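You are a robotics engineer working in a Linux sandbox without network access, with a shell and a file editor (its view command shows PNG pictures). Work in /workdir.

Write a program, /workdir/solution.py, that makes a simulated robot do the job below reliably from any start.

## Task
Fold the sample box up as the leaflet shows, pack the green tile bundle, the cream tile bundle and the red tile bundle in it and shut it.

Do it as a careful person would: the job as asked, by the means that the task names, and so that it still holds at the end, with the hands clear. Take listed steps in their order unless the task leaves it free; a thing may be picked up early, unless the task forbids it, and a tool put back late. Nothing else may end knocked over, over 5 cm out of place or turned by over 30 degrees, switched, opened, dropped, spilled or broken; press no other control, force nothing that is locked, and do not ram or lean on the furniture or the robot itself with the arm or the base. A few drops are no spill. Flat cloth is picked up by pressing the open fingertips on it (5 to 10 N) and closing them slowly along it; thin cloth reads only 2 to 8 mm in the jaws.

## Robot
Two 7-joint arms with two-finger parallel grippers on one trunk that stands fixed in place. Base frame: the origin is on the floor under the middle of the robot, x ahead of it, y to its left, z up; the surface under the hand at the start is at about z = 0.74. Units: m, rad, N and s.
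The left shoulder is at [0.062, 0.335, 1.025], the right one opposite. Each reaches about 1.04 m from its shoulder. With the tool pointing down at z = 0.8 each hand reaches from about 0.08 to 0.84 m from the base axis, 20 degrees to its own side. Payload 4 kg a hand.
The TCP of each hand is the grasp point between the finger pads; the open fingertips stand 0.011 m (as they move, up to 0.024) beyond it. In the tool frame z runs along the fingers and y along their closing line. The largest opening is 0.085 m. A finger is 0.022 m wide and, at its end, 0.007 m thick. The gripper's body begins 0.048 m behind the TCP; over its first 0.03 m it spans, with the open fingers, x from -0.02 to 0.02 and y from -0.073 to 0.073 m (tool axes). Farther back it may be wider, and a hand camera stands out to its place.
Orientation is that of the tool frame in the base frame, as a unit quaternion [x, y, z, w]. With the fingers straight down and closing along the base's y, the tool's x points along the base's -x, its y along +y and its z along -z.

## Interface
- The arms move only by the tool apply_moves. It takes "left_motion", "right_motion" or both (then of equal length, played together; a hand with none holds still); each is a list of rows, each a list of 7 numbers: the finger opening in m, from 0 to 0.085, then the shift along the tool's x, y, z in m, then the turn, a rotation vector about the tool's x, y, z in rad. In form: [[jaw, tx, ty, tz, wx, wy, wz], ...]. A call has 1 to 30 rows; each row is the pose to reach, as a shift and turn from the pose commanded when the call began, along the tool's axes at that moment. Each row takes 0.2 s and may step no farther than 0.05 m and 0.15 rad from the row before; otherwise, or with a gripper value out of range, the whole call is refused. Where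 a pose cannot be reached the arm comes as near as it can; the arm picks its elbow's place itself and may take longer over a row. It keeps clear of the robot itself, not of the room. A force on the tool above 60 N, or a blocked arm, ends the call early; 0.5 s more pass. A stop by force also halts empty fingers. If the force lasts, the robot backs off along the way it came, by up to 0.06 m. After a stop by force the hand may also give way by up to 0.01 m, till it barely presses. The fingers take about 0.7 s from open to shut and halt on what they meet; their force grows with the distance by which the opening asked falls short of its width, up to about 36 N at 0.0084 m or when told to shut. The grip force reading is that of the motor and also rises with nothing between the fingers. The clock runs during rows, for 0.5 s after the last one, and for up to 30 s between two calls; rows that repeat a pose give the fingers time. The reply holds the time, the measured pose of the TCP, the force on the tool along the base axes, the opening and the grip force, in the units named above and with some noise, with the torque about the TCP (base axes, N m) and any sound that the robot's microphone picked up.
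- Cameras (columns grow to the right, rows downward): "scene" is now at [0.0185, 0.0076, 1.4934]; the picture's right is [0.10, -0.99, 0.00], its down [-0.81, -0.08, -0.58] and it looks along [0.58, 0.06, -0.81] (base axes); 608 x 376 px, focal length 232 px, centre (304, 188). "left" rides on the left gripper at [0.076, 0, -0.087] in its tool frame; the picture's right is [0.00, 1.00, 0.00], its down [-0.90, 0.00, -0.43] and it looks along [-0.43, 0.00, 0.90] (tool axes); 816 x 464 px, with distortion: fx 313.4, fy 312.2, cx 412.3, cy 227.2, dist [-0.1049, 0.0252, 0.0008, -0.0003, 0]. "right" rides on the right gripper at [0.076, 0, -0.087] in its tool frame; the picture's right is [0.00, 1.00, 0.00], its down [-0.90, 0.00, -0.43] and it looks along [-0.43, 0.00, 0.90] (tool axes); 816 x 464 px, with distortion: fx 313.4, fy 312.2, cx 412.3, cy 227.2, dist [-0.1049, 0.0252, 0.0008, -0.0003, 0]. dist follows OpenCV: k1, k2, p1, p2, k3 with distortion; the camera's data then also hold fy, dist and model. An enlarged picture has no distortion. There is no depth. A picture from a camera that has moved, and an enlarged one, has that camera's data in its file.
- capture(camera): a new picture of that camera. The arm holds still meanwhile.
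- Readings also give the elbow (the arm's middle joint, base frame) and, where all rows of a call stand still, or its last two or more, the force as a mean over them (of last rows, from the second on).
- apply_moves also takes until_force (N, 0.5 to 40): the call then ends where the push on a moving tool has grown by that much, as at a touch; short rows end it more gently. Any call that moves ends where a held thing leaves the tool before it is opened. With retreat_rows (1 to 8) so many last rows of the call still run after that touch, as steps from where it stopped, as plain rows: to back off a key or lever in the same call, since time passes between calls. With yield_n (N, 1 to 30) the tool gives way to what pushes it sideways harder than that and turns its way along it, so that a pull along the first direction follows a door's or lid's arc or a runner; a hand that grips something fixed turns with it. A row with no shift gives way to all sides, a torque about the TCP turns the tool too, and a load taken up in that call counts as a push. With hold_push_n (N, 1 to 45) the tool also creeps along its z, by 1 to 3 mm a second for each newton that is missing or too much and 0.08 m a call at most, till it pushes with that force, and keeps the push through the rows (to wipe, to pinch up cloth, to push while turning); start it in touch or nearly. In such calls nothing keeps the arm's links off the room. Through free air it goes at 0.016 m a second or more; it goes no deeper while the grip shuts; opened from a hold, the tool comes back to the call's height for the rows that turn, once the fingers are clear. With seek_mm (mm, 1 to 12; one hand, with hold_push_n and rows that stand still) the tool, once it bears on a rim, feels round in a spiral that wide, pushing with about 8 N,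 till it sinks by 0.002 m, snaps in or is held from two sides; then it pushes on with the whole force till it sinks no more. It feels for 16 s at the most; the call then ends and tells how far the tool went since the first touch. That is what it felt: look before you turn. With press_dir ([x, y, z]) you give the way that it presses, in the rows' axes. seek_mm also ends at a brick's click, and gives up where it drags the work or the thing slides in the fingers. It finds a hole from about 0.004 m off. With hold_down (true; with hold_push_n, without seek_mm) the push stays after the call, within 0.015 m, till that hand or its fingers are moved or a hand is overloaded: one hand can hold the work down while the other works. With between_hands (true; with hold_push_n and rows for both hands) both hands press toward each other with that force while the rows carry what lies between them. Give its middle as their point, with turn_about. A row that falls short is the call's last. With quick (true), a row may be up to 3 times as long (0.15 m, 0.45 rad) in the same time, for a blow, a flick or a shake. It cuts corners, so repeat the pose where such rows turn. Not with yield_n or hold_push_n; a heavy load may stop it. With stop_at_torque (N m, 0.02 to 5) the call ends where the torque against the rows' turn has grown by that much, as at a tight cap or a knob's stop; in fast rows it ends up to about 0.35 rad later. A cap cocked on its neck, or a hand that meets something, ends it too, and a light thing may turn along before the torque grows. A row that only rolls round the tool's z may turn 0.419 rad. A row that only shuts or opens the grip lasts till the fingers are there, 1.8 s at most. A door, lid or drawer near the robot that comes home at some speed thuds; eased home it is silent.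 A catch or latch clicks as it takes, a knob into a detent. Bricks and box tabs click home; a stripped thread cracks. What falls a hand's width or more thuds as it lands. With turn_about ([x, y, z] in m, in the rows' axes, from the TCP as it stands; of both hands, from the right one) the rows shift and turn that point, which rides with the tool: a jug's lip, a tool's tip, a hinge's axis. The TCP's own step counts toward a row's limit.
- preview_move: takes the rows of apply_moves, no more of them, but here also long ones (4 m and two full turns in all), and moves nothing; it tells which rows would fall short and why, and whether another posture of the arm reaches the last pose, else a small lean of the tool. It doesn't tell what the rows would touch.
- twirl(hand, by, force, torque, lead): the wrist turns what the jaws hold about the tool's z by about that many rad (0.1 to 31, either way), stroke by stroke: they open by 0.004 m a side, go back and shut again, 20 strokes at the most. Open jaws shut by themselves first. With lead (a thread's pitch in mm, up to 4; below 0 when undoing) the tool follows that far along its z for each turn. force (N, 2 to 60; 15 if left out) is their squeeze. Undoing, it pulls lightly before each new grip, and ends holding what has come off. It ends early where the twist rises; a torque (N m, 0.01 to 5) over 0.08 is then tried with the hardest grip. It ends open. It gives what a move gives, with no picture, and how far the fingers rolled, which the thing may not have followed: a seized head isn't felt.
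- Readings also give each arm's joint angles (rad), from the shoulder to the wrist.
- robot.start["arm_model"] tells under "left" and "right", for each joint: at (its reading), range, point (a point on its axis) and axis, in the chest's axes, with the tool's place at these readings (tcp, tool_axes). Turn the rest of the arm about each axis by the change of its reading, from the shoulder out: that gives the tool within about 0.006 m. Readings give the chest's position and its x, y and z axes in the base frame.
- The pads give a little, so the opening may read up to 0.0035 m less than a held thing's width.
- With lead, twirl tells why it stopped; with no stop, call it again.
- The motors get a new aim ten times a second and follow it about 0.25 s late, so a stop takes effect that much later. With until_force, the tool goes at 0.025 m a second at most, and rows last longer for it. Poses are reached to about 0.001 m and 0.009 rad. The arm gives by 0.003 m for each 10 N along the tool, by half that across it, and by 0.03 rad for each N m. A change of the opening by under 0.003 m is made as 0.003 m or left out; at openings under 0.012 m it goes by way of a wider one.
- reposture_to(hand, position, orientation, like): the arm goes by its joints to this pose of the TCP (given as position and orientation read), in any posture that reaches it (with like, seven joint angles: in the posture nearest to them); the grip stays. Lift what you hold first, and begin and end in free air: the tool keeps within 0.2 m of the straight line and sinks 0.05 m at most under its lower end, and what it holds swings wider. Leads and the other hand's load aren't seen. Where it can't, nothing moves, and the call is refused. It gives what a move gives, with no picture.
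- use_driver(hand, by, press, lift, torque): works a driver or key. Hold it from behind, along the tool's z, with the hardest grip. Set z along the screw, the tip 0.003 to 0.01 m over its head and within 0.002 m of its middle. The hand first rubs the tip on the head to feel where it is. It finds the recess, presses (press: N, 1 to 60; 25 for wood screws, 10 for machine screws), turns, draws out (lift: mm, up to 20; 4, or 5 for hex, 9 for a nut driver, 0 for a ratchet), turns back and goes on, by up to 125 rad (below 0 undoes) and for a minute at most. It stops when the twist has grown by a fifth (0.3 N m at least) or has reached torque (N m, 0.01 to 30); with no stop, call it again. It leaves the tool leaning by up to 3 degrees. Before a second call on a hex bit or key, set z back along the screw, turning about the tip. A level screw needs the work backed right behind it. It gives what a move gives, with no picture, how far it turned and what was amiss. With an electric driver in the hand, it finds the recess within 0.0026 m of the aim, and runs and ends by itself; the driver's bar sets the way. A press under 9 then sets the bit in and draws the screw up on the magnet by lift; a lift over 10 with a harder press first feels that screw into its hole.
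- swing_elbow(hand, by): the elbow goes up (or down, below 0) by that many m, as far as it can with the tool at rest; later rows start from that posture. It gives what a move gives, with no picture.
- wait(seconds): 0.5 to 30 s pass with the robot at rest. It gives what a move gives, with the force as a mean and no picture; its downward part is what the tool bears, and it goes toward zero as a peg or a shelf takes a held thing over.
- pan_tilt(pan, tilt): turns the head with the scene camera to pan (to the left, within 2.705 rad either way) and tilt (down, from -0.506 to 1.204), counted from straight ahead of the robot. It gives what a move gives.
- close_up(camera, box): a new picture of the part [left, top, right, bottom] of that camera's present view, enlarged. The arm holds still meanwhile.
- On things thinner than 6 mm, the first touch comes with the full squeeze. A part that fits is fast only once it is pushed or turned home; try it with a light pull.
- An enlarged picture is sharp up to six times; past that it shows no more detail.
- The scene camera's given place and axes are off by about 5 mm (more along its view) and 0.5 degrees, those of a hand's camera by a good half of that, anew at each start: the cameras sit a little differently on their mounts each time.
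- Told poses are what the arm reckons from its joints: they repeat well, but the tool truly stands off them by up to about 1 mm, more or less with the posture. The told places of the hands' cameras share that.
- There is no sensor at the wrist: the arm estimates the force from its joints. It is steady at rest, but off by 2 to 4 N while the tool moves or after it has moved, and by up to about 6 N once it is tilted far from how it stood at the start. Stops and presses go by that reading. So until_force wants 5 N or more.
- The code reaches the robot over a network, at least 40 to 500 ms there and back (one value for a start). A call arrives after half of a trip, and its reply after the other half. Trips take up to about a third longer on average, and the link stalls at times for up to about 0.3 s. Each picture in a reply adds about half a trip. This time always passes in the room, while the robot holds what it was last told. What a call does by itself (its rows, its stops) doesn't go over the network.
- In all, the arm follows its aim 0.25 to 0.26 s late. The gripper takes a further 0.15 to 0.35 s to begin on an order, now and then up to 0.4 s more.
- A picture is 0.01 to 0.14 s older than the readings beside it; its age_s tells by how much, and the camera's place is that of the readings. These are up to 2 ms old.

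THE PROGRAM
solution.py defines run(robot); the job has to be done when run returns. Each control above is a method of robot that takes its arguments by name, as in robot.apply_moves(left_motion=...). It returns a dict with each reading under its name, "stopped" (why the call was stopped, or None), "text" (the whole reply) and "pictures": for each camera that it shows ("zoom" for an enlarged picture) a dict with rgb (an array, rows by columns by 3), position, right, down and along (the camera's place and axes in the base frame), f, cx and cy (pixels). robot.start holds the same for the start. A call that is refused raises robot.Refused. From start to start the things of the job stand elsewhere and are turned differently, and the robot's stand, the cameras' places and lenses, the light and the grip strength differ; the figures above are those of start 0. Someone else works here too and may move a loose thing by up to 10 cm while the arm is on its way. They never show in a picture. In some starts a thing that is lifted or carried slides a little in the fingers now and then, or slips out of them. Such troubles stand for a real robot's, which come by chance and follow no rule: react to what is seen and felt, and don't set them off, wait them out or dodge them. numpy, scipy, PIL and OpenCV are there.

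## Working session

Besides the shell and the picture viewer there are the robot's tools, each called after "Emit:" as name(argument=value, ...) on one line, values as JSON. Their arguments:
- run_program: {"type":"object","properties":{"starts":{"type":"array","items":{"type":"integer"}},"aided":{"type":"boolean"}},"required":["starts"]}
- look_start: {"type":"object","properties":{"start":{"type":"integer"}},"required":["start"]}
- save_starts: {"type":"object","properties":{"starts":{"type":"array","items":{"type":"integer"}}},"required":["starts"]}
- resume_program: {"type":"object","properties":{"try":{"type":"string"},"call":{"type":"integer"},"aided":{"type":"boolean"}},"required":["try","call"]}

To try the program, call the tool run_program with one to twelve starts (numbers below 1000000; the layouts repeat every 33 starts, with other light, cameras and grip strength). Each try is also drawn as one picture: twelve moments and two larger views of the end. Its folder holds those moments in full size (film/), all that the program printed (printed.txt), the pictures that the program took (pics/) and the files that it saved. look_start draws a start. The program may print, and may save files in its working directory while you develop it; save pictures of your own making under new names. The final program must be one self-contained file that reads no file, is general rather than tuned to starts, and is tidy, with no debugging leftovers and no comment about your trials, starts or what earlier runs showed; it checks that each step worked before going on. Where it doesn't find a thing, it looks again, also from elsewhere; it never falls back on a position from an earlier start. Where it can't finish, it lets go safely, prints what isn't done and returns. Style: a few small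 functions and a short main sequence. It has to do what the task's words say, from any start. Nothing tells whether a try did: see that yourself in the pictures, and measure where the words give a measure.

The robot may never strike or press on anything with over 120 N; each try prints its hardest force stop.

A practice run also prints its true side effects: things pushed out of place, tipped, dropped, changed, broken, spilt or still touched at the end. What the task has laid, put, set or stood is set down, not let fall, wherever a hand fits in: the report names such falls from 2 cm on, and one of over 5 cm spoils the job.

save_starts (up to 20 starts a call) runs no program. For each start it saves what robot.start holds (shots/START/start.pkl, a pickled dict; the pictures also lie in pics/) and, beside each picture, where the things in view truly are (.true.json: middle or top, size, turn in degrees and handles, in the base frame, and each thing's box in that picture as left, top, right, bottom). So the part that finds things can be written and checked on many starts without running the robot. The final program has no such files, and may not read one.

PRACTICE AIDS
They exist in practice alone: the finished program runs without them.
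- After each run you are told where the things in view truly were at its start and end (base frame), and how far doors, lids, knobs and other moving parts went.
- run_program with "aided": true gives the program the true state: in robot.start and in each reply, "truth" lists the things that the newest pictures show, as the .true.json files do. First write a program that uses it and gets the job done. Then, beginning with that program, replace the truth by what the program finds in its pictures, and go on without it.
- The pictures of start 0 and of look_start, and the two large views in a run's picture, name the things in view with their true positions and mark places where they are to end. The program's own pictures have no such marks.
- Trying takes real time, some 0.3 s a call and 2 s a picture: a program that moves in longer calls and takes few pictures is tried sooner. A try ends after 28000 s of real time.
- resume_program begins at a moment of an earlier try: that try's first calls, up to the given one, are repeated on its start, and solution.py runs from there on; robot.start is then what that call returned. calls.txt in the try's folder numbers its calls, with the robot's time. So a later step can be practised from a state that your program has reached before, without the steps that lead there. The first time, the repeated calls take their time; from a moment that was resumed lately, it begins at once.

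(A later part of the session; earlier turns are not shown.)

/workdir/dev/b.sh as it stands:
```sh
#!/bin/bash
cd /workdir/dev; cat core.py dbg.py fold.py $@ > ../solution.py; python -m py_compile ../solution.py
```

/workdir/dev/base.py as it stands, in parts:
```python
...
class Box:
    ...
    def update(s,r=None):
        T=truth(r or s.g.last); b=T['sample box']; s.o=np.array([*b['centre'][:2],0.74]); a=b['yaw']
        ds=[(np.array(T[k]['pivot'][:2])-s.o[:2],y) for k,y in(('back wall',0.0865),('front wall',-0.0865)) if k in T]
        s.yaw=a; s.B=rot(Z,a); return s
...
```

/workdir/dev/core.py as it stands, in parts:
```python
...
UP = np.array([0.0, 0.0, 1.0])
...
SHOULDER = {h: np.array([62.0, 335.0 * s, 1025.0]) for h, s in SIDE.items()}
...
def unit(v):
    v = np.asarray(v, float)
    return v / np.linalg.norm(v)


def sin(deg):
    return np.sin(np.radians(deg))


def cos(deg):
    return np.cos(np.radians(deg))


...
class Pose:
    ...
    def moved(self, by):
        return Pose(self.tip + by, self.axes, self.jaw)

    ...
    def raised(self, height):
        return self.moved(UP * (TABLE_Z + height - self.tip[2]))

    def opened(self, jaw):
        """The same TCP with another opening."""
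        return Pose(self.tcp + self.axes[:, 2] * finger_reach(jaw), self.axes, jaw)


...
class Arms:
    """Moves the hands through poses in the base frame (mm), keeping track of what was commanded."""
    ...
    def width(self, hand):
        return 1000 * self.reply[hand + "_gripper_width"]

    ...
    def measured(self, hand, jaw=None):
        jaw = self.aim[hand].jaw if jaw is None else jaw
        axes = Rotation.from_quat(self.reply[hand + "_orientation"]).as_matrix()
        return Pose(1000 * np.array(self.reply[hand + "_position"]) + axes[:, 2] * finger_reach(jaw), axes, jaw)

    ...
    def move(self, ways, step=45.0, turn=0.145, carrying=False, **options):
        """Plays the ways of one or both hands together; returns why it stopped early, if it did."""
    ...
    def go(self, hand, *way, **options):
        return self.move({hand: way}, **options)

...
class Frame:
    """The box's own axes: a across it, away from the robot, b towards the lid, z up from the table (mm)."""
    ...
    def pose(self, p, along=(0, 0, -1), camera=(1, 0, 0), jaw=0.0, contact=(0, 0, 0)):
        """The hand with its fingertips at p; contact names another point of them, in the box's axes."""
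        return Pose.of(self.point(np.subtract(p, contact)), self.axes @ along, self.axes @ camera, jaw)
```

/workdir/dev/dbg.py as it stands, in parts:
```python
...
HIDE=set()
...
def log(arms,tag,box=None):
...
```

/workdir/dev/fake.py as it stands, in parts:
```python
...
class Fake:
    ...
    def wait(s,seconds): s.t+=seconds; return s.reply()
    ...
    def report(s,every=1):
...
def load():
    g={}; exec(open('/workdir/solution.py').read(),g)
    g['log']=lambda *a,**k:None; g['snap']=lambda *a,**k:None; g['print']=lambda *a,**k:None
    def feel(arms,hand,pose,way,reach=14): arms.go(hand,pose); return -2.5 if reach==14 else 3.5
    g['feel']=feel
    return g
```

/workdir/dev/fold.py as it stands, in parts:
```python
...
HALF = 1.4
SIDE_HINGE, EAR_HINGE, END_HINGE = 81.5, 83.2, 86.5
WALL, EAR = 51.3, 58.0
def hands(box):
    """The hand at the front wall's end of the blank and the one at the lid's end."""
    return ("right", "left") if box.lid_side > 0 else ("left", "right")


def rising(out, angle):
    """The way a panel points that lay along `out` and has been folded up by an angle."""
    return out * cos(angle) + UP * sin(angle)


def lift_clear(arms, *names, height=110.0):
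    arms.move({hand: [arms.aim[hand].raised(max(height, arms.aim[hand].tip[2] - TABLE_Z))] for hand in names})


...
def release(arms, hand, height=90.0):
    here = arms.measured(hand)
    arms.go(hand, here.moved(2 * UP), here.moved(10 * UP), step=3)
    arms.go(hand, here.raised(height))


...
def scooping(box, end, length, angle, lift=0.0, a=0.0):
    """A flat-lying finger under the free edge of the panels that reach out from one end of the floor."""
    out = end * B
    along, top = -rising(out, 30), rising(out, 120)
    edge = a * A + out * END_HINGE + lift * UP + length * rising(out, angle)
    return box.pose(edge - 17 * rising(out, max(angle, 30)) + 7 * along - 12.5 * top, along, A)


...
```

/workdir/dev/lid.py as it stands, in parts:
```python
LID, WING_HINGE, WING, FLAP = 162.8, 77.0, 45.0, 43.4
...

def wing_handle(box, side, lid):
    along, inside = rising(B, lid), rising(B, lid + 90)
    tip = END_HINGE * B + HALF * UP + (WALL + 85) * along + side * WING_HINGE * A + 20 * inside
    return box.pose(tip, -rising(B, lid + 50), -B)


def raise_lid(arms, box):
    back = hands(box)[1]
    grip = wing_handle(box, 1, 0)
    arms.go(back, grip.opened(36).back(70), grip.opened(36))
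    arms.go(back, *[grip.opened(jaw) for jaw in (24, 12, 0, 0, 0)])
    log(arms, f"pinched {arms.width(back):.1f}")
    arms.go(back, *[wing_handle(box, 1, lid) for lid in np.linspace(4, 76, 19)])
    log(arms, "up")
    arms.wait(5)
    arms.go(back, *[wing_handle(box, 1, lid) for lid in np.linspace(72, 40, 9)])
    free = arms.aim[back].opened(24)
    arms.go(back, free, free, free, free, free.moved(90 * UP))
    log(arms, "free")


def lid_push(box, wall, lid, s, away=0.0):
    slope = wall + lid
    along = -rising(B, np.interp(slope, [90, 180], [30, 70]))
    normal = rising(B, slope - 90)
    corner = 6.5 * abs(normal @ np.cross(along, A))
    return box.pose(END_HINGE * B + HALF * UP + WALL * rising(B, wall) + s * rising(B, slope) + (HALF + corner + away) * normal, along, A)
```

Emit:
resume_program(try="032_start7", call=161, aided=true)

```text
start 7: the program ran to its end; ended at 563 s after 18 calls; force stops 0; side effects: none; picture: runs/033_start7/film.png
truly, at the start (base frame, m): sample box middle [0.57, 0.118, 0.741], turned 177.0 degrees; green tile bundle middle [0.436, 0.445, 0.749], turned -169.0 degrees; sample box inside top [0.57, 0.116, 0.743], turned 177.0 degrees; cream tile bundle middle [0.699, 0.339, 0.749], turned 15.0 degrees; red tile bundle middle [0.713, -0.296, 0.749], turned 161.0 degrees; sample box lid middle [0.558, -0.101, 0.741], turned to 0.0 degrees (shut 90.0, open 0.0); sample box right lid wing middle [0.461, -0.099, 0.741], turned to 0.0 degrees (shut 90.0, open 0.0); sample box lid flap middle [0.552, -0.204, 0.741], turned to 0.0 degrees (shut 90.0, open 0.0); sample box left lid wing middle [0.654, -0.11, 0.741], turned to 0.0 degrees (shut 90.0, open 0.0); sample box back wall middle [0.564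, 0.006, 0.741], turned to -0.0 degrees (shut 90.0, open 0.0); sample box right back ear middle [0.457, 0.012, 0.741], turned to 0.0 degrees (shut 90.0, open 0.0); sample box left back ear middle [0.671, 0.0, 0.741], turned to 0.0 degrees (shut 90.0, open 0.0); sample box inner wall middle [0.579, 0.287, 0.741], turned to -0.0 degrees (shut 90.0, open 0.0); sample box right front ear middle [0.469, 0.236, 0.741], turned to -0.0 degrees (shut 90.0, open 0.0); sample box wall top middle [0.578, 0.259, 0.741], turned to -0.0 degrees (shut 90.0, open 0.0); sample box front wall middle [0.576, 0.23, 0.741], turned to -0.0 degrees (shut 90.0, open 0.0)
truly, at the end (base frame, m): sample box middle [0.481, 0.066, 0.741], turned -180.0 degrees; green tile bundle middle [0.436, 0.445, 0.749], turned -169.0 degrees; sample box inside top [0.481, 0.065, 0.743], turned -180.0 degrees; cream tile bundle middle [0.699, 0.339, 0.749], turned 15.0 degrees; red tile bundle middle [0.713, -0.296, 0.749], turned 161.0 degrees; sample box wall top middle [0.481, 0.15, 0.793], turned to 86.6 degrees (shut 90.0, open 0.0); sample box lid flap middle [0.481, 0.02, 0.926], turned to 98.5 degrees (shut 90.0, open 0.0); sample box front wall middle [0.481, 0.153, 0.767], turned to 89.4 degrees (shut 90.0, open 0.0); sample box inner wall middle [0.481, 0.146, 0.768], turned to 92.6 degrees (shut 90.0, open 0.0); sample box left front ear middle [0.533, 0.15, 0.767], turned to 89.6 degrees (shut 90.0, open 0.0); sample box lid middle [0.481, -0.025, 0.859], turned to 57.1 degrees (shut 90.0, open 0.0); sample box right lid wing middle [0.407, -0.005, 0.856], turned to 96.4 degrees (shut 90.0, open 0.0); sample box left lid wing middle [0.558, -0.005, 0.856], turned to 90.3 degrees (shut 90.0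, open 0.0); sample box right side middle [0.399, 0.066, 0.767], turned to 89.5 degrees (shut 90.0, open 0.0); sample box left side middle [0.563, 0.067, 0.767], turned to 89.5 degrees (shut 90.0, open 0.0); sample box right back ear middle [0.428, -0.018, 0.767], turned to 86.9 degrees (shut 90.0, open 0.0)
truly, parts that move: sample box lid turns from 90 (shut) to 0 (open) degrees: 0 at the start, -1.5 to 92.1 on the way, 57.1 at the end; sample box right lid wing turns from 90 (shut) to 0 (open) degrees: 0 at the start, 0 to 96.5 on the way, 96.4 at the end; sample box lid flap turns from 90 (shut) to 0 (open) degrees: 0 at the start, 0 to 99.3 on the way, 98.5 at the end; sample box left lid wing turns from 90 (shut) to 0 (open) degrees: 0 at the start, 0 to 90.4 on the way, 90.3 at the end; sample box back wall turns from 90 (shut) to 0 (open) degrees: -0 at the start, -0 to 90.5 on the way, 78.2 at the end; sample box right back ear turns from 90 (shut) to 0 (open) degrees: 0 at the start, 0 to 90 on the way, 86.9 at the end; sample box left back ear turns from 90 (shut) to 0 (open) degrees: 0 at the start, 0 to 90 on the way, 86.9 at the end; sample box inner wall turns from 90 (shut) to 0 (open) degrees: -0 at the start, -0 to 93.7 on the way, 92.6 at the end
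512 rim [ -0.3 -89.3  49.9]: LBE=86 LW=90 LID=-2 FL=99 RBE=84 RW=96 @(481,70,-89.7) Fl[ 0  1 12] Fr[2 2 1]
516 75: BW=70 LW=90 LID=7 FL=99 RBE=88 RW=96 @(481,66,-89.7) tilt 1 Fl[-2  0 -2] Fr[1 0 0]
518 90: BW=85 LW=90 LID=8 FL=99 RBE=89 RW=96 @(482,67,-89.8) Fl[-2 -1 -2] Fr[3 0 2]
520 21: BW=90 LW=90 LID=21 FL=99 RBE=90 RW=96 @(482,67,-89.7) tilt 1 Fl[-2  0 -2] Fr[ 2 -1  0]
522 33: BW=90 LW=90 LID=33 FL=99 RBE=90 RW=96 @(482,66,-89.8) tilt 1 Fl[-2  0 -1] Fr[ 2 -1  1]
523 42: BW=90 LBE=90 LW=90 LID=42 FL=99 RBE=90 RW=96 @(482,66,-89.8) tilt 1 Fl[-2  0  0] Fr[ 0 -2  1]
524 51: BW=90 LBE=90 LW=90 LID=51 FL=99 RBE=90 RW=96 @(482,67,-89.6) Fl[-2  0  0] Fr[ 1 -2  1]
526 70: BW=90 LBE=90 LW=90 LID=69 FL=99 RW=96 @(482,67,-89.7) Fl[-2 -1  0] Fr[1 0 1]
527 79: BW=90 LBE=90 LW=90 LID=78 FL=99 RW=96 @(481,67,-89.7) Fl[-2  0  0] Fr[1 0 2]
529 90: BW=90 LW=90 LID=88 FL=98 RBE=90 RW=96 @(481,67,-89.7) Fl[-2 -1  0] Fr[0 2 2]
530 96: BW=90 LBE=90 LW=90 LID=92 FL=99 RW=96 @(481,66,-89.7) Fl[-2 -1  0] Fr[0 1 7]
550 off: BW=78 LBE=89 LW=90 LID=58 FL=98 RW=96 @(481,66,-89.8) Fl[-2 -1 -1] Fr[0 0 1]
562 end: LBE=87 LW=90 LID=57 FL=98 RBE=87 RW=96 @(481,66,-89.7) Fl[-1 -1  0] Fr[ 0  0 -1]
```

```bash
cd /workdir; sed -n 138,150p runs/031_start7/calls.txt; python - <<'EOF'
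s=open('/workdir/dev/lid.py').read()
s=s[:s.index('def wing_handle')]
s+='''def wing_handle(box, side, lid):
    along, inside = rising(B, lid), rising(B, lid + 90)
    out = side * A * cos(95) + inside * sin(95)
    tip = END_HINGE * B + HALF * UP + (WALL + 85) * along + side * WING_HINGE * A + 22 * out
    return box.pose(tip, -along * cos(42) - out * sin(42), along * -sin(42) + out * cos(42))


def raise_lid(arms, box):
    back = hands(box)[1]
    grip = wing_handle(box, -1, 0)
    arms.go(back, grip.opened(36).raised(110), grip.opened(36))
    arms.go(back, *[grip.opened(jaw) for jaw in (24, 12, 0, 0, 0)])
    log(arms, f"pinched {arms.width(back):.1f}")
    arms.go(back, *[wing_handle(box, -1, lid) for lid in np.linspace(4, 84, 21)])
    log(arms, "up")
    arms.wait(10)
    arms.go(back, *[wing_handle(box, -1, lid) for lid in np.linspace(80, 32, 13)])
    free = arms.aim[back].opened(24)
    arms.go(back, free, free, free, free, free.moved(90 * UP))
    log(arms, "free")


def touching(box, spot, normal, along, jaw=0.0):
    """The hand with a corner of its upper fingertip on a face."""
    top = unit(UP - along * along[2])
    corner = 6.5 * abs(normal @ top)
    return box.pose(spot + corner * normal - jaw / 2 * top, along, A, jaw)


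def lid_push(box, wall, lid, s, jaw=0.0):
    """One finger on the lid; when it is open, the other comes to stand behind the back wall."""
    hinge = END_HINGE * B + HALF * UP + WALL * rising(B, wall)
    normal = rising(B, wall + lid - 90)
    spot = hinge + s * rising(B, wall + lid) + HALF * normal
    span = spot - (hinge + HALF * B - 12 * UP)
    slope = max(30, np.degrees(np.arctan2(-span[1], span[2])))
    along = -rising(B, slope)
    top = rising(B, slope + 90)
    jaw = min(jaw, np.linalg.norm(span))
    return box.pose(spot + max(0, -6.5 * normal @ top) * normal - jaw / 2 * top, along, A, jaw)


def flap_push(box, lid, angle, reach):
    normal = rising(B, lid + angle)
    hinge = END_HINGE * B + (HALF + WALL) * UP + LID * rising(B, 90 + lid)
    return touching(box, hinge + reach * rising(B, 90 + lid + angle) + HALF * normal, normal, -rising(-B, 35))


def front_stop(box):
    return touching(box, 45 * UP - (END_HINGE + HALF) * B, -B, -rising(-B, 35))


def shut_lid(arms, box):
    front, back = hands(box)
    ready = scooping(box, 1, 275, 5)
    arms.go(back, ready.raised(260), ready, scooping(box, 1, 216, 8)); log(arms, 'ready')
    arms.go(back, *[scooping(box, 1, 216, a) for a in range(12, 77, 4)]); log(arms, '75')
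    arms.go(back, *[lid_push(box, w, 0, s, jaw) for w, s, jaw in np.linspace((79, 140, 0), (90, 60, 72), 9)]); log(arms, '90')
    for part in (range(3, 31, 3), range(33, 58, 3)):
        arms.go(back, *[lid_push(box, 90, a, 60, 72) for a in part]); log(arms, f'{part[-1]}')
    ready = flap_push(box, 64, 40, 30)
    arms.go(front, front_stop(box).back(15), ready.back(30)); log(arms, 'F off')
    arms.go(back, *[lid_push(box, 90, a, 60, 72) for a in (60, 63, 66)]); log(arms, '66')
    for part in (range(45, 81, 5), range(85, 101, 5), range(104, 117, 4)):
        arms.go(front, *[flap_push(box, 64, a, np.interp(a, [60, 100], [30, 24])) for a in part]); log(arms, f'flap {part[-1]}')
    for lids in ((67, 70), (72, 74), (75, 76)):
        arms.move({back: [lid_push(box, 90, a + 2, 60, 72) for a in lids],
                   front: [flap_push(box, a, 116, 24) for a in lids]}); log(arms, f'both {lids[-1]}')
    arms.go(front, *[flap_push(box, 76, a, 24) for a in (108, 100, 90, 80)], flap_push(box, 76, 80, 24).back(15), front_stop(box).back(15), front_stop(box)); log(arms, 'F away')
    for part in ((81, 84, 87), (90, 93, 96), (99, 102)):
        arms.go(back, *[lid_push(box, 90, a, 60, 72) for a in part]); log(arms, f'{part[-1]}')
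    arms.wait(10)
    here = arms.aim[back]
    arms.go(back, here.moved(box.axes @ (2 * B + 10 * UP)), here.moved(box.axes @ (4 * B + 20 * UP)), step=4); log(arms, 'off')
    lift_clear(arms, back, height=200); arms.go(front, front_stop(box).back(100)); arms.wait(20); log(arms, 'end')
'''
open('/workdir/dev/lid.py','w').write(s)
EOF
cat > dev/m6.py <<'EOF'
def run(robot):
    arms=Arms(robot); box=Frame(480.6,70,-np.pi/2); front,back=hands(box); HIDE.update(['LFE','RFE','FW','WT','IW','LS','RS'])
    arms.aim[front]=box.pose([0,150,-9],unit(0.25*B-UP)); arms.aim[back]=arms.measured(back,0)
    t=box.pose([0,150,2*HALF],unit(0.25*B-UP)); arms.aim[front]=t.moved(12*(0.37*unit((SHOULDER[front]-t.tip)*[1,1,0])-UP))
    release(arms,front,110)
    arms.go(front,front_stop(box).back(20).raised(110),front_stop(box).back(20)); arms.go(front,front_stop(box),step=8)
    raise_lid(arms,box)
    shut_lid(arms,box)
EOF
dev/b.sh lid.py m6.py
cat > dev/chk.py <<'EOF'
import sys; sys.path.insert(0,'/workdir/dev')
from fake import *
g=load(); globals().update({k:v for k,v in g.items() if k not in('reach','grip','SH')})
for edge in(328,438):
    r=Fake(); arms=Arms(r); box=Frame(edge+90,70,-np.pi/2); front,back=hands(box)
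    arms.go(front,front_stop(box)); arms.go(back,box.pose([0,230,110])); r.rec.clear()
    raise_lid(arms,box); shut_lid(arms,box)
    print(edge,r.t,r.calls); r.report(2)
EOF
python dev/chk.py
```

```text
138 407.7 s apply_moves
139 420.4 s wait
140 423.2 s apply_moves
141 424.6 s apply_moves
142 427.1 s apply_moves
143 433.5 s apply_moves
144 446.2 s wait
145 449.0 s apply_moves
146 450.4 s apply_moves
147 452.3 s apply_moves
148 458.7 s apply_moves
149 471.5 s wait
150 474.2 s apply_moves
  ! raise_lid        lo=303 hi=615 mast=362 j6=96 gap=66 low=35 j7=176
  ! shut_lid         lo=356 hi=548 mast=418 j6=88 gap=88 low=-11 j7=85
    raise_lid        lo=412 hi=675 mast=472 j6=104 gap=66 low=35 j7=154
  ! shut_lid         lo=466 hi=625 mast=528 j6=91 gap=88 low=-11 j7=80
```

```bash
cd /workdir; sed -i 's/scooping(box, 1, 275, 5)/scooping(box, 1, 275, 8.5)/; s/scooping(box, 1, 216, 8))/scooping(box, 1, 216, 11))/' dev/lid.py; dev/b.sh lid.py m6.py; python dev/chk.py
```

```text
  ! raise_lid        lo=303 hi=615 mast=362 j6=96 gap=66 low=35 j7=176
  ! shut_lid         lo=356 hi=548 mast=418 j6=88 gap=88 low=5 j7=84
    raise_lid        lo=412 hi=675 mast=472 j6=104 gap=66 low=35 j7=154
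  ! shut_lid         lo=466 hi=625 mast=528 j6=91 gap=88 low=5 j7=80
```

Emit:
resume_program(try="031_start7", call=146, aided=true)

```text
start 7: the program ran to its end; ended at 562 s after 33 calls; force stops 0; side effects: none; picture: runs/034_start7/film.png
truly, at the start (base frame, m): sample box middle [0.57, 0.118, 0.741], turned 177.0 degrees; green tile bundle middle [0.436, 0.445, 0.749], turned -169.0 degrees; sample box inside top [0.57, 0.116, 0.743], turned 177.0 degrees; cream tile bundle middle [0.699, 0.339, 0.749], turned 15.0 degrees; red tile bundle middle [0.713, -0.296, 0.749], turned 161.0 degrees; sample box lid middle [0.558, -0.101, 0.741], turned to 0.0 degrees (shut 90.0, open 0.0); sample box right lid wing middle [0.461, -0.099, 0.741], turned to 0.0 degrees (shut 90.0, open 0.0); sample box lid flap middle [0.552, -0.204, 0.741], turned to 0.0 degrees (shut 90.0, open 0.0); sample box left lid wing middle [0.654, -0.11, 0.741], turned to 0.0 degrees (shut 90.0, open 0.0); sample box back wall middle [0.564, 0.006, 0.741], turned to -0.0 degrees (shut 90.0, open 0.0); sample box right back ear middle [0.457, 0.012, 0.741], turned to 0.0 degrees (shut 90.0, open 0.0); sample box left back ear middle [0.671, 0.0, 0.741], turned to 0.0 degrees (shut 90.0, open 0.0); sample box inner wall middle [0.579, 0.287, 0.741], turned to -0.0 degrees (shut 90.0, open 0.0); sample box right front ear middle [0.469, 0.236, 0.741], turned to -0.0 degrees (shut 90.0, open 0.0); sample box wall top middle [0.578, 0.259, 0.741], turned to -0.0 degrees (shut 90.0, open 0.0); sample box front wall middle [0.576, 0.23, 0.741], turned to -0.0 degrees (shut 90.0, open 0.0)
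truly, at the end (base frame, m): sample box middle [0.481, 0.071, 0.741], turned -180.0 degrees; green tile bundle middle [0.436, 0.445, 0.749], turned -169.0 degrees; sample box inside top [0.481, 0.07, 0.743], turned -180.0 degrees; cream tile bundle middle [0.699, 0.339, 0.749], turned 15.0 degrees; red tile bundle middle [0.713, -0.296, 0.749], turned 161.0 degrees; sample box wall top middle [0.48, 0.155, 0.793], turned to 87.1 degrees (shut 90.0, open 0.0); sample box front wall middle [0.48, 0.158, 0.767], turned to 89.5 degrees (shut 90.0, open 0.0); sample box inner wall middle [0.48, 0.151, 0.768], turned to 92.6 degrees (shut 90.0, open 0.0); sample box lid flap middle [0.48, 0.147, 0.765], turned to 85.1 degrees (shut 90.0, open 0.0); sample box left front ear middle [0.532, 0.155, 0.767], turned to 89.6 degrees (shut 90.0, open 0.0); sample box lid middle [0.481, 0.065, 0.789], turned to 94.2 degrees (shut 90.0, open 0.0); sample box back wall middle [0.481, -0.016, 0.767], turned to 88.1 degrees (shut 90.0, open 0.0); sample box right back ear middle [0.428, -0.013, 0.767], turned to 89.5 degrees (shut 90.0, open 0.0); sample box left back ear middle [0.534, -0.012, 0.767], turned to 89.5 degrees (shut 90.0, open 0.0); sample box right lid wing middle [0.405, 0.067, 0.769], turned to 95.3 degrees (shut 90.0, open 0.0); sample box left lid wing middle [0.556, 0.068, 0.769], turned to 95.2 degrees (shut 90.0, open 0.0)
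truly, parts that move: sample box lid turns from 90 (shut) to 0 (open) degrees: 0 at the start, -2.4 to 94.2 on the way, 94.2 at the end; sample box right lid wing turns from 90 (shut) to 0 (open) degrees: 0 at the start, 0 to 161.2 on the way, 95.3 at the end; sample box lid flap turns from 90 (shut) to 0 (open) degrees: 0 at the start, 0 to 101.1 on the way, 85.1 at the end; sample box left lid wing turns from 90 (shut) to 0 (open) degrees: 0 at the start, 0 to 159.9 on the way, 95.2 at the end; sample box back wall turns from 90 (shut) to 0 (open) degrees: -0 at the start, -0 to 90.5 on the way, 88.1 at the end; sample box right back ear turns from 90 (shut) to 0 (open) degrees: 0 at the start, 0 to 91.2 on the way, 89.5 at the end; sample box left back ear turns from 90 (shut) to 0 (open) degrees: 0 at the start, 0 to 91.3 on the way, 89.5 at the end; sample box inner wall turns from 90 (shut) to 0 (open) degrees: -0 at the start, -0 to 93.9 on the way, 92.6 at the end
465 pinched 2.9: BW=4 LW=96 FL=56 RW=95 @(480,71,-89.7) Fl[-1 -2 -2] Fr[1 0 1]
470 up: LW=96 LID=3 FL=56 RBE=89 RW=94 @(481,73,-90.5) Fl[ 0  0 -2] Fr[-2 -4  2]
487 free: LBE=86 LW=96 FL=56 RW=95 @(482,71,-89.6) Fl[-1 -2 -1] Fr[ 1  1 -1]
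492 ready: BW=35 LW=96 FL=56 RW=95 @(482,71,-89.8) Fl[-1 -1 -1] Fr[2 0 1]
496 75: BW=73 LW=96 LID=4 FL=56 RW=95 @(482,71,-89.7) Fl[-1 -1 -1] Fr[0 1 1]
498 90: BW=86 LBE=89 LW=96 LID=6 RBE=89 RW=95 @(482,72,-89.9) Fl[-1  0 -1] Fr[ 2 -1  0]
501 30: BW=90 LBE=90 LW=96 LID=27 RBE=90 RW=95 @(482,73,-89.6) Fl[-1  1 -1] Fr[ 3 -2  3]
504 57: BW=90 LBE=90 LW=96 LID=55 FL=56 RBE=90 RW=95 @(482,73,-90.0) Fl[-1  1 -1] Fr[ 1 -1  0]
505 F off: BW=90 LBE=90 LW=96 LID=54 FL=56 RBE=90 RW=95 @(482,74,-89.8) Fl[ 0 -1 -2] Fr[1 0 1]
507 66: BW=90 LBE=90 LW=96 LID=63 FL=56 RBE=90 RW=95 @(482,76,-89.7) Fl[ 0  0 -2] Fr[ 2 -1  2]
509 flap 80: BW=89 LBE=90 LW=96 LID=66 FL=81 RBE=90 RW=95 @(482,73,-89.7) Fl[-2  1 -1] Fr[ 2 -2  1]
511 flap 100: BW=85 LBE=89 LW=96 LID=70 FL=87 RBE=89 RW=95 @(482,73,-89.7) Fl[-2  3 -3] Fr[ 2 -3  2]
512 flap 116: BW=85 LBE=89 LW=96 LID=70 FL=100 RBE=89 RW=95 @(482,73,-90.0) Fl[-1  4 -2] Fr[ 2 -3  2]
514 both 70: BW=86 LBE=89 LW=95 LID=75 FL=101 RBE=89 RW=95 @(482,72,-90.0) Fl[-1  2 -2] Fr[ 1 -3  3]
515 both 74: BW=86 LBE=89 LW=95 LID=79 FL=101 RBE=89 RW=95 @(482,72,-89.7) Fl[-1  2 -2] Fr[ 2 -4  4]
516 both 76: BW=86 LBE=89 LW=95 LID=81 FL=101 RBE=89 RW=95 @(482,71,-89.7) Fl[-1  2 -2] Fr[ 2 -5  3]
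519 F away: BW=87 LBE=89 LW=95 LID=81 FL=92 RBE=89 RW=95 @(481,73,-89.7) Fl[-2  1 -2] Fr[ 1 -2  2]
520 87: BW=87 LBE=89 LW=95 LID=89 FL=90 RBE=89 RW=95 @(481,72,-89.3) Fl[-2  0 -2] Fr[ 1 -2  2]
522 96: BW=89 LBE=90 LW=95 LID=93 FL=86 RBE=90 RW=95 @(481,72,-89.3) Fl[-2 -1 -3] Fr[ 0 -3  6]
524 102: BW=89 LBE=91 LW=95 LID=93 FL=86 RBE=91 RW=95 @(481,72,-89.3) Fl[-2 -1 -3] Fr[-1 -2 13]
   ! 536 stopped in row 5 (right hand): the held thing left the tool; the commanded pose is now the measured one
538 off: BW=88 LBE=90 LW=95 LID=94 FL=85 RBE=90 RW=95 @(481,71,-89.7) Fl[-2 -2 -2] Fr[0 0 1]
562 end: BW=88 LBE=90 LW=95 LID=94 FL=85 RBE=90 RW=95 @(481,71,-89.7) Fl[-2 -1 -3] Fr[ 0  1 -1]
```

View /workdir/runs/034_start7/film.png

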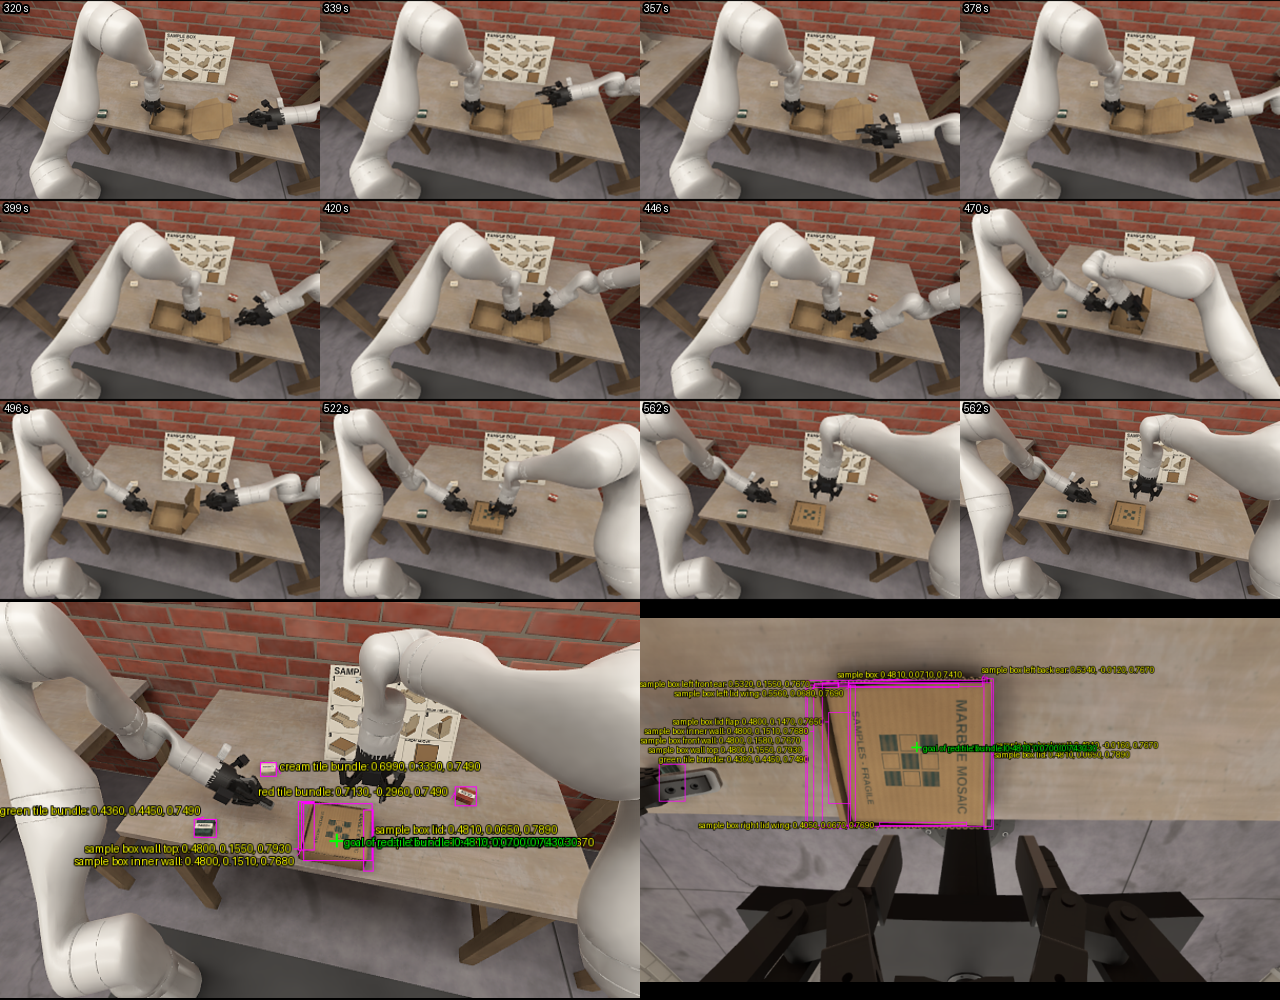

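```bash
cd /workdir; python dev/layouts.py
```

```text
(no output)
```

View /tmp/a.png

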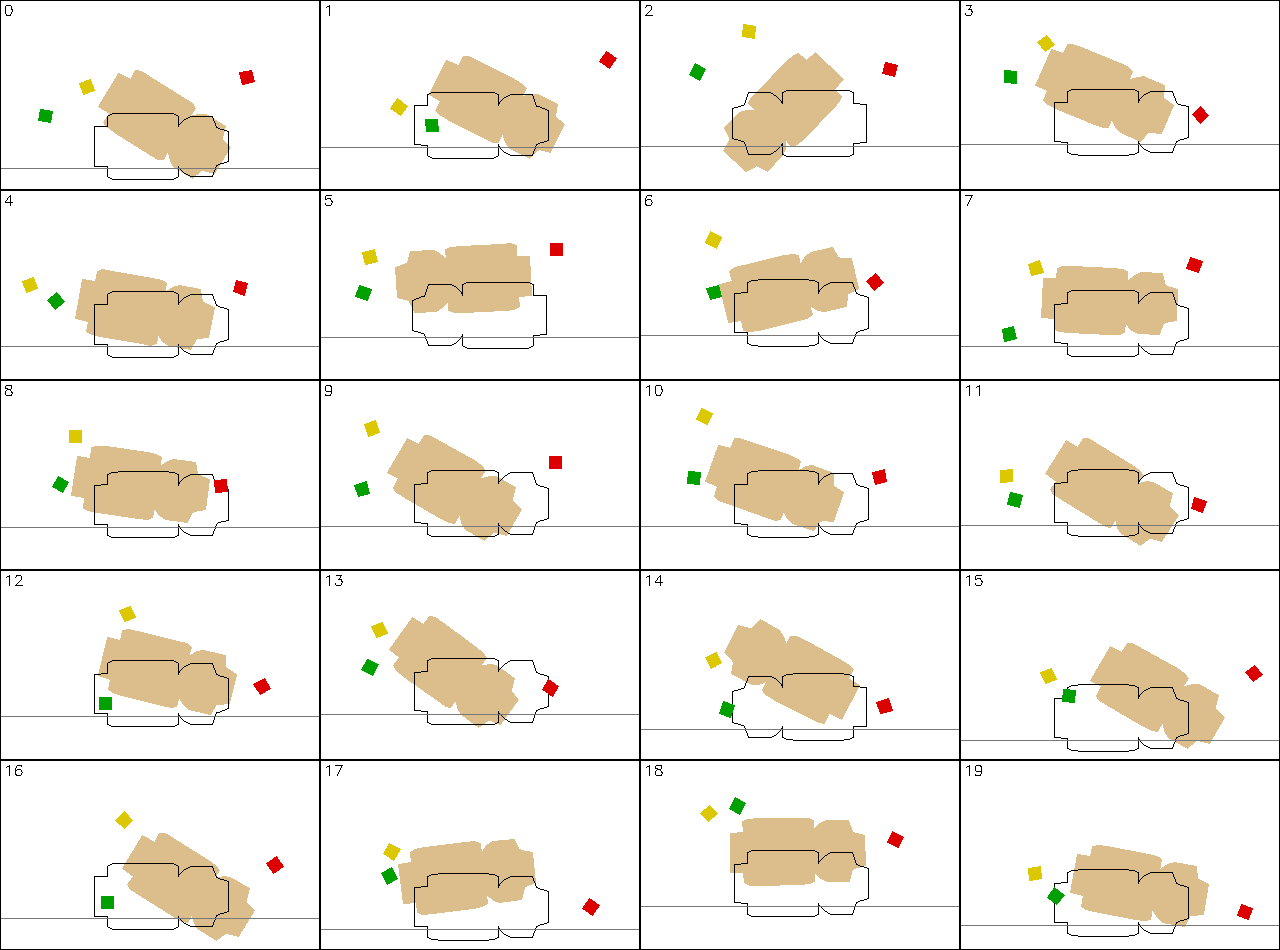

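```bash
cd /workdir; ls shots/0 shots/0/pics; python - <<'EOF'
import sys; sys.path.insert(0,'dev')
from util import *
ims=[]
for s in range(20):
    p=load(glob.glob(f'shots/{s}/pics/*scene.png')[0]); im=cv2.resize(p['rgb'],(380,235),interpolation=cv2.INTER_AREA); cv2.putText(im,str(s),(3,18),0,0.7,(255,255,0),2); ims.append(im)
Image.fromarray(np.vstack([np.hstack(ims[i:i+4]) for i in range(0,20,4)])).save('/tmp/a.png')
print(json.dumps(json.load(open(glob.glob('shots/0/pics/*scene.true.json')[0]))['things'][:4])[:1500])
EOF
```

```text
shots/0:
pics
start.pkl

shots/0/pics:
000_left.json
000_left.png
000_left.true.json
000_right.json
000_right.png
000_right.true.json
000_scene.json
000_scene.png
000_scene.true.json
[{"name": "sample box", "centre": [0.551, 0.044, 0.741], "size": [0.163, 0.173, 0.003], "yaw": 148.0, "tilt": 0, "foot_top_z": [0.74, 0.743], "box": [277, 165, 336, 213]}, {"name": "green tile bundle", "centre": [0.548, 0.461, 0.749], "size": [0.048, 0.048, 0.018], "yaw": -99.0, "tilt": 0, "foot_top_z": [0.74, 0.758], "box": [195, 171, 213, 185]}, {"name": "sample box inside", "top": [0.55, 0.042, 0.743], "size": [0.136, 0.136], "yaw": 148.0}, {"name": "cream tile bundle", "centre": [0.664, 0.295, 0.749], "size": [0.048, 0.048, 0.018], "yaw": 109.0, "tilt": 0, "foot_top_z": [0.74, 0.758], "box": [245, 154, 258, 167]}]
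```

View /tmp/a.png

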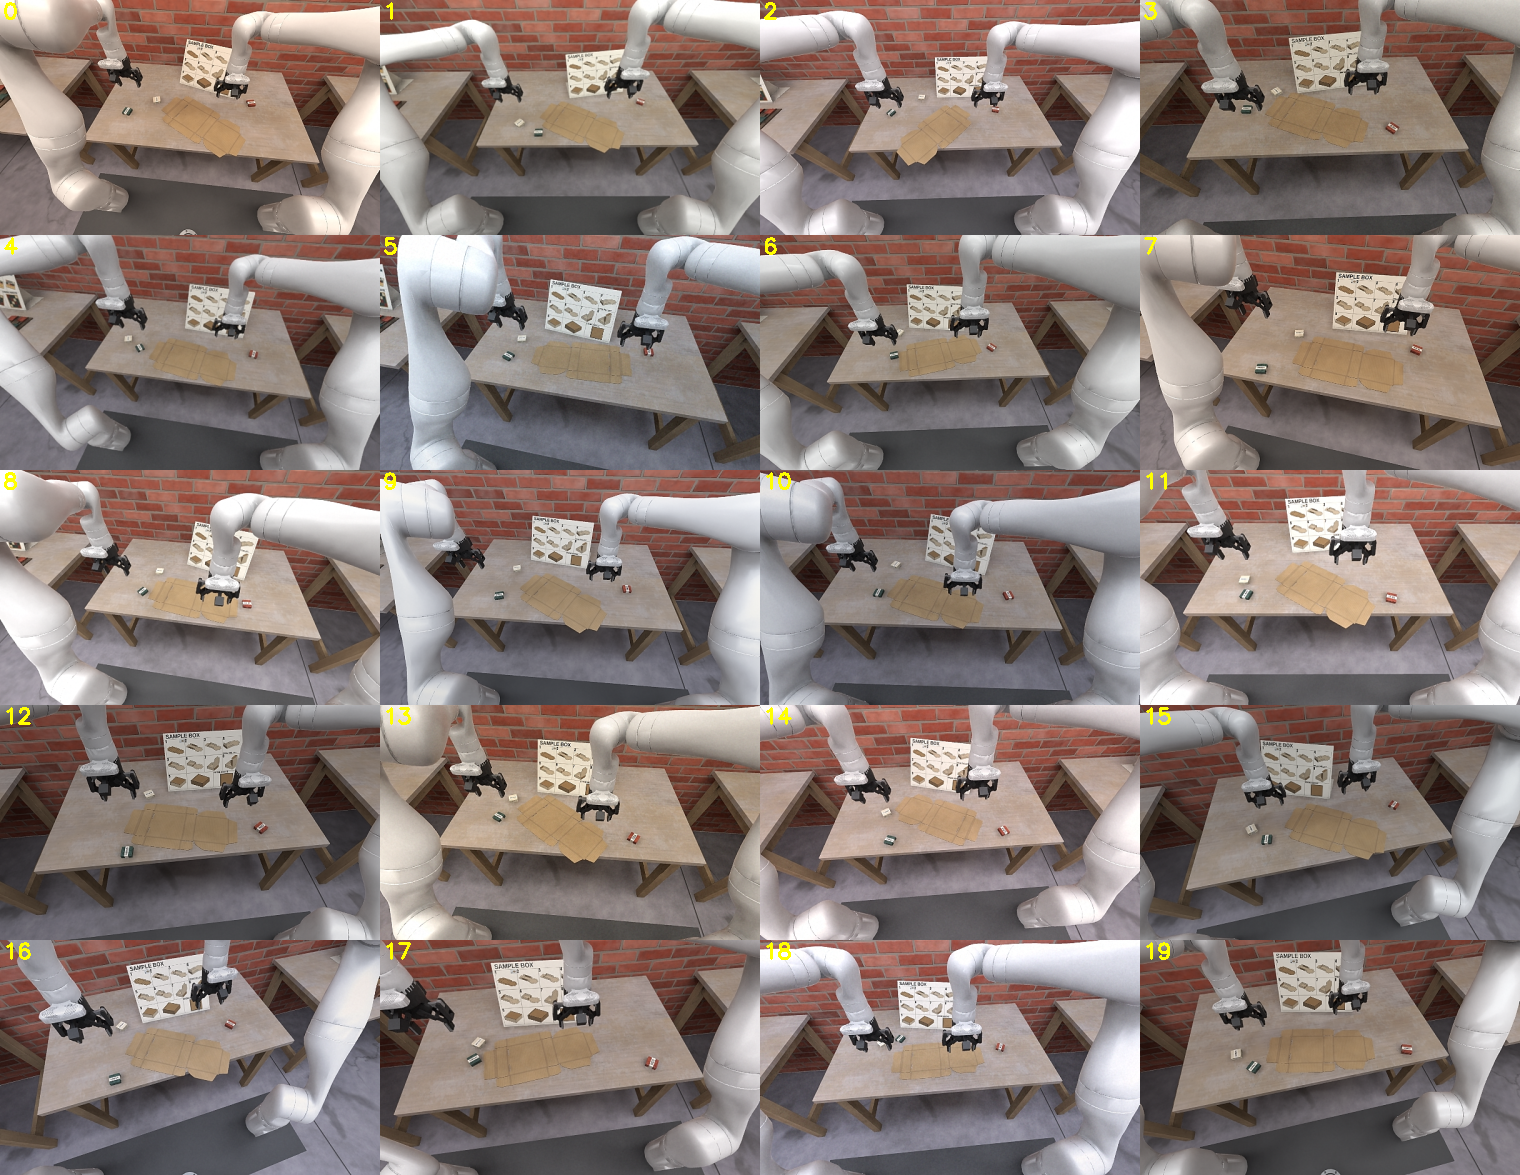

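```bash
cd /workdir; for r in 002_start0 003_start0 004_start7 005_start7 007_start7 008_start7; do echo "== $r"; awk '/^def run/,0' runs/$r/solution.py | cut -c1-170 | head -14; head -c 700 runs/$r/printed.txt; done; ls runs/002_start0/pics | head; python -c "
import json,glob
from PIL import Image
for f in sorted(glob.glob('/workdir/runs/002_start0/pics/*.png'))[:8]: print(f,Image.open(f).size)
for s in range(20):
    d=json.load(open(glob.glob(f'/workdir/shots/{s}/pics/*scene.json')[0])); print(round(d['f']),end=' ')
"
```

```text
== 002_start0
def run(robot):
    print(robot.start.keys())
    print(robot.start["text"])
    print(robot.start.get("truth"))
    print(robot.start["arm_model"])
    r = robot.close_up(camera="scene", box=[280,55,380,155])
    print(r["text"])
    r = robot.close_up(camera="scene", box=[240,140,410,260])
dict_keys(['stopped', 'text', 'time_s', 'left_position', 'left_orientation', 'left_force', 'left_moment', 'left_gripper_width', 'left_grip_force', 'left_joint angles', 'left_elbow', 'right_position', 'right_orientation', 'right_force', 'right_moment', 'right_gripper_width', 'right_grip_force', 'right_joint angles', 'right_elbow', 'chest position', 'chest axes', 'head pan, tilt', 'truth', 'pictures', 'arm_model'])
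time_s: 0.0
left_position: [0.5213, 0.3481, 1.0103]
left_orientation: [0.0, 1.0, 0.0, 0.0]
left_force: [0.0, 0.0, 0.0]
left_moment: [0.0, 0.0, 0.0]
left_gripper_width: 0.0851
left_grip_force: 0.1
left_joint angles: [0.422, 0.443, 0.707, 1.497, -0.293, 1.307, -2.827]
left_elbow: [0.2== 003_start0
def run(robot):
    rows=[[0.085,0,-0.03*i,-0.01*i,0,0,0] for i in range(1,11)]
    r = robot.apply_moves(right_motion=rows)
    print(r["text"])
    r = robot.close_up(camera="scene", box=[280,58,390,152])
    for (x,y) in [(285,70),(315,72),(345,76),(283,90),(312,95),(342,100),(283,112),(330,120)]:
        r = robot.close_up(camera="scene", box=[x,y,x+45,y+30])
        print(r["text"])
time_s: 3.3
left_position: [0.5212, 0.3483, 1.0102]
left_orientation: [0.0, 1.0, 0.0, 0.0]
left_force: [-0.1, 0.1, -0.7]
left_moment: [0.0, -0.04, 0.07]
left_gripper_width: 0.0851
left_grip_force: 0.0
left_joint angles: [0.421, 0.443, 0.707, 1.499, -0.293, 1.307, -2.827]
left_elbow: [0.231, 0.261, 1.4029]
right_position: [0.5275, -0.4326, 1.0755]
right_orientation: [0.001, 1.0, 0.0, -0.001]
right_force: [-0.2, -1.3, 1.0]
right_moment: [0.06, 0.15, 0.17]
right_gripper_width: 0.0851
right_grip_force: 0.1
right_joint angles: [-0.677, 0.52, -0.817, 1.23, 0.37, 1.541, 3.058]
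right_elbow: [0.2151, -0.4639, 1.3919]
right joints allow a turn about the tool's z of: [6.283, -0.524]
chest position: [-0== 004_start7
def run(robot):
    g=Rig(robot); T=truth(robot.start); b=T['sample box']
    o=np.array([*b['centre'][:2],0.74]); B=rot(Z,b['yaw'])
    R0=frame(-Z,[-1,0,0])
    # camera straight down
    Rc=R0@rot([0,1,0],25.4)
    g.move(left=[([0.45,0.5,1.1],R0)])
    for y in(-0.08,0.07,0.24):
        c=o+B@[0,y,0.26]
        g.go('right',(c-Rc@[0.076,0,-0.087],Rc))
        pic=g.look('right'); print(pic.keys(), pic['along'], angles(g.seen))
        print(json.dumps(g.seen['truth']))
    pic=g.look('scene'); print(angles(g.seen))
    print(angles(g.last))
  SHORT right 0.1607 0.203 ['right hand out of reach, approached as far as the arm can: row 6 (row 6: joint 4, 6 at its end (1 is at the shoulder); short by 0.017 m and 0.017 rad)', "right joints allow a turn about the tool's z of: [5.411, -0.524]"]
dict_keys(['position', 'right', 'down', 'along', 'f', 'cx', 'cy', 'fy', 'dist', 'model', 'age_s', 'rgb']) [ 0.2007 -0.0011 -0.9796] {'back wall': -0.0, 'left back ear': 0.0, 'right back ear': 0.0, 'left side': -0.0, 'right side': -0.0, 'lid': 0.0, 'front wall': -0.0, 'left lid wing': 0.0, 'right lid wing': 0.0, 'left front ear': -0.0, 'wall top': -0.0}
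[{"name": "sample box", "centre": [0.57, 0.118, 0.741], "size": [0.163, 0.173, 0.003], "yaw": 1== 005_start7
def run(robot):
    g=Rig(robot); T=truth(robot.start); b=T['sample box']
    o=np.array([*b['centre'][:2],0.74]); B=rot(Z,b['yaw'])
    R0=frame(-Z,[-1,0,0])
    g.move(left=[([0.45,0.5,1.1],R0)])
    for y in(-0.11,0.0,0.11,0.24):
        c=o+B@[0,y,0.22]+[-0.03,0,0]
        g.go('right',(c-R0@[0.076,0,-0.087],R0))
        pic=g.look('right')
        pic=g.look('right',[230,0,590,300])
        print(json.dumps([t for t in g.seen['truth']]))
    g.move(right=[([0.5,-0.15,1.0],frame([0,1,0],[0,0,1])@rot([0,1,0],25.4))],left=[([0.5,0.03,1.0],R0,0.085)])
    for R in (R0,R0@rot(Z,90)):
        for j in(0.085,0.04,0.0):
  SHORT right 0.1063 0.003 ['right hand out of reach, approached as far as the arm can: row 8 (row 8: joint 4 at its end (1 is at the shoulder); short by 0.027 m and 0.0 rad)', "right joints allow a turn about the tool's z of: [5.411, -0.524]"]
[{"name": "sample box", "centre": [0.57, 0.118, 0.741], "size": [0.163, 0.173, 0.003], "yaw": 177.0, "tilt": 0, "foot_top_z": [0.74, 0.743]}, {"name": "green tile bundle", "centre": [0.436, 0.445, 0.749], "size": [0.048, 0.048, 0.018], "yaw": -169.0, "tilt": 0, "foot_top_z": [0.74, 0.758]}, {"name": "sample box inside", "top": [0.57, 0.116, 0.743], "size": [0.136, 0.136], "yaw": 177.0}, {"name": "cream tile bundle", "centre": [0.699, 0.339, 0.749], "s== 007_start7
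def run(robot):
    g=Rig(robot); T=truth(robot.start); b=T['sample box']
    o=np.array([*b['centre'][:2],0.74]); B=rot(Z,b['yaw'])
    W=lambda x,y,z:o+B@[x,y,z]
    RL=frame(B@[0,0.35,-1],B@[0,-1,0]); RR=frame(B@[-0.15,-0.25,-1],B@[0,1,0])
    g.move(left=[(*tipTo(W(0,-0.04,0.2),RL),0)],right=[(*tipTo(W(0.145,0.05,0.2),RR),0)])
    print(g.last['text'])
    RR=frame(B@[-0.15,0,-1],B@[0,1,0])
    g.move(left=[tipTo(W(0,-0.04,0.015),RL)],right=[tipTo(W(0.148,0.05,0.015),RR)])
    g.go('left',tipTo(W(0,-0.04,-0.005),RL),until_force=12)
    p,R=g.pose('left'); print('L',p+R@[0,0,0.024],g.force('left'))
    g.go('right',tipTo(W(0.148,0.05,-0.005),RR),until_force=5)
    p,R=g.pose('right'); t=p+R@[0,0,0.024]; print('R',t,g.force('right'))
    z=t[2]-0.74+0.001
time_s: 3.3
left_position: [0.5731, 0.1656, 0.9631]
left_orientation: [0.717, 0.676, -0.121, 0.117]
left_force: [-1.5, -0.5, -0.8]
left_moment: [-0.12, -0.09, 0.08]
left_gripper_width: 0.0
left_grip_force: 18.9
left_joint angles: [0.415, 0.613, 0.513, 1.398, -0.653, 1.29, -1.274]
left_elbow: [0.286, 0.2371, 1.3671]
right_position: [0.4186, 0.07, 0.9632]
right_orientation: [-0.689, 0.711, 0.029, 0.139]
right_force: [0.2, -2.0, 0.9]
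right_moment: [0.04, -0.03, 0.08]
right_gripper_width: 0.0
right_grip_force: 18.5
right_joint angles: [0.086, 0.866, -1.405, 1.607, 1.035, 1.189, 3.06]
right_elbow: [0.3761, -0.3141, 1.302]
left joints allow a turn about the tool's z of: [5.585, -1.92]
right joints== 008_start7
def run(robot):
    g=Rig(robot); T=truth(robot.start); b=T['sample box']
    o=np.array([*b['centre'][:2],0.74]); B=rot(Z,b['yaw'])
    W=lambda x,y,z:o+B@[x,y,z]
    def tip(h):
        p,R=g.pose(h); return B.T@(p+R@[0,0,0.024]-o)
    RL=frame(B@[0,0.35,-1],B@[0,-1,0]); RR=frame(B@[0,0,-1],B@[0,1,0])
    g.move(left=[(*tipTo(W(0,-0.04,0.2),RL),0)],right=[(*tipTo(W(0.145,0.05,0.2),RR),0)])
    g.move(left=[tipTo(W(0,-0.04,0.012),RL)],right=[tipTo(W(0.148,0.05,0.012),RR)])
    g.go('left',g.cmd['left'],g.cmd['left'],g.cmd['left'],g.cmd['left'],hold_push_n=20,hold_down=True)
    print('L',tip('left'),g.force('left'),g.notes())
    g.go('right',tipTo(W(0.148,0.05,-0.005),RR),until_force=5)
    t=tip('right'); print('R',t,g.force('right'))
    z=t[2]+0.0003
L [-0.0008 -0.0378  0.0053] [-5.9  5.5 17.9] ["left joints allow a turn about the tool's z of: [5.585, -2.269]"]
R [ 0.1488  0.05   -0.0004] [-1.1 -1.1  0.6]
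[-1.8 -1.   0.5] [-6.7  5.7 20.1]
R [ 0.1356  0.0501 -0.0001] [-1.2 -1.5  0.2] [-2.5  3.9 18. ]
0  [ 0.1345  0.0497 -0.0005] [-1.4 -2.1  0.2] [-3.3  4.7 19.7]
10  [0.1327 0.0501 0.0073] [-1.5 -1.5 -0.8] [-3.2  4.5 19.9]
20  [0.1305 0.0506 0.015 ] [-0.9 -0.5 -0.7] [-3.2  4.3 19.8]
35  [0.1247 0.0504 0.0252] [-1.4 -1.3 -1. ] [-2.9  4.6 19.9]
50  [0.1165 0.0496 0.0335] [-1.  -0.5  0. ] [-3.2  4.4 20. ]
70  [0.1046 0.0511 0.0339] [-0.5 -1.2  0.9] [-3.1  4.2 19.7]
  SHORT right 0.0137 0.015 ['right hand out of reach, approached as far as the000_left.json
000_left.png
000_right.json
000_right.png
000_scene.json
000_scene.png
001_zoom.json
001_zoom.png
002_zoom.json
002_zoom.png
/workdir/runs/002_start0/pics/000_left.png (816, 464)
/workdir/runs/002_start0/pics/000_right.png (816, 464)
/workdir/runs/002_start0/pics/000_scene.png (608, 376)
/workdir/runs/002_start0/pics/001_zoom.png (608, 376)
/workdir/runs/002_start0/pics/002_zoom.png (608, 376)
232 232 224 296 233 284 232 296 245 253 267 281 308 280 249 266 272 309 261 281 
```

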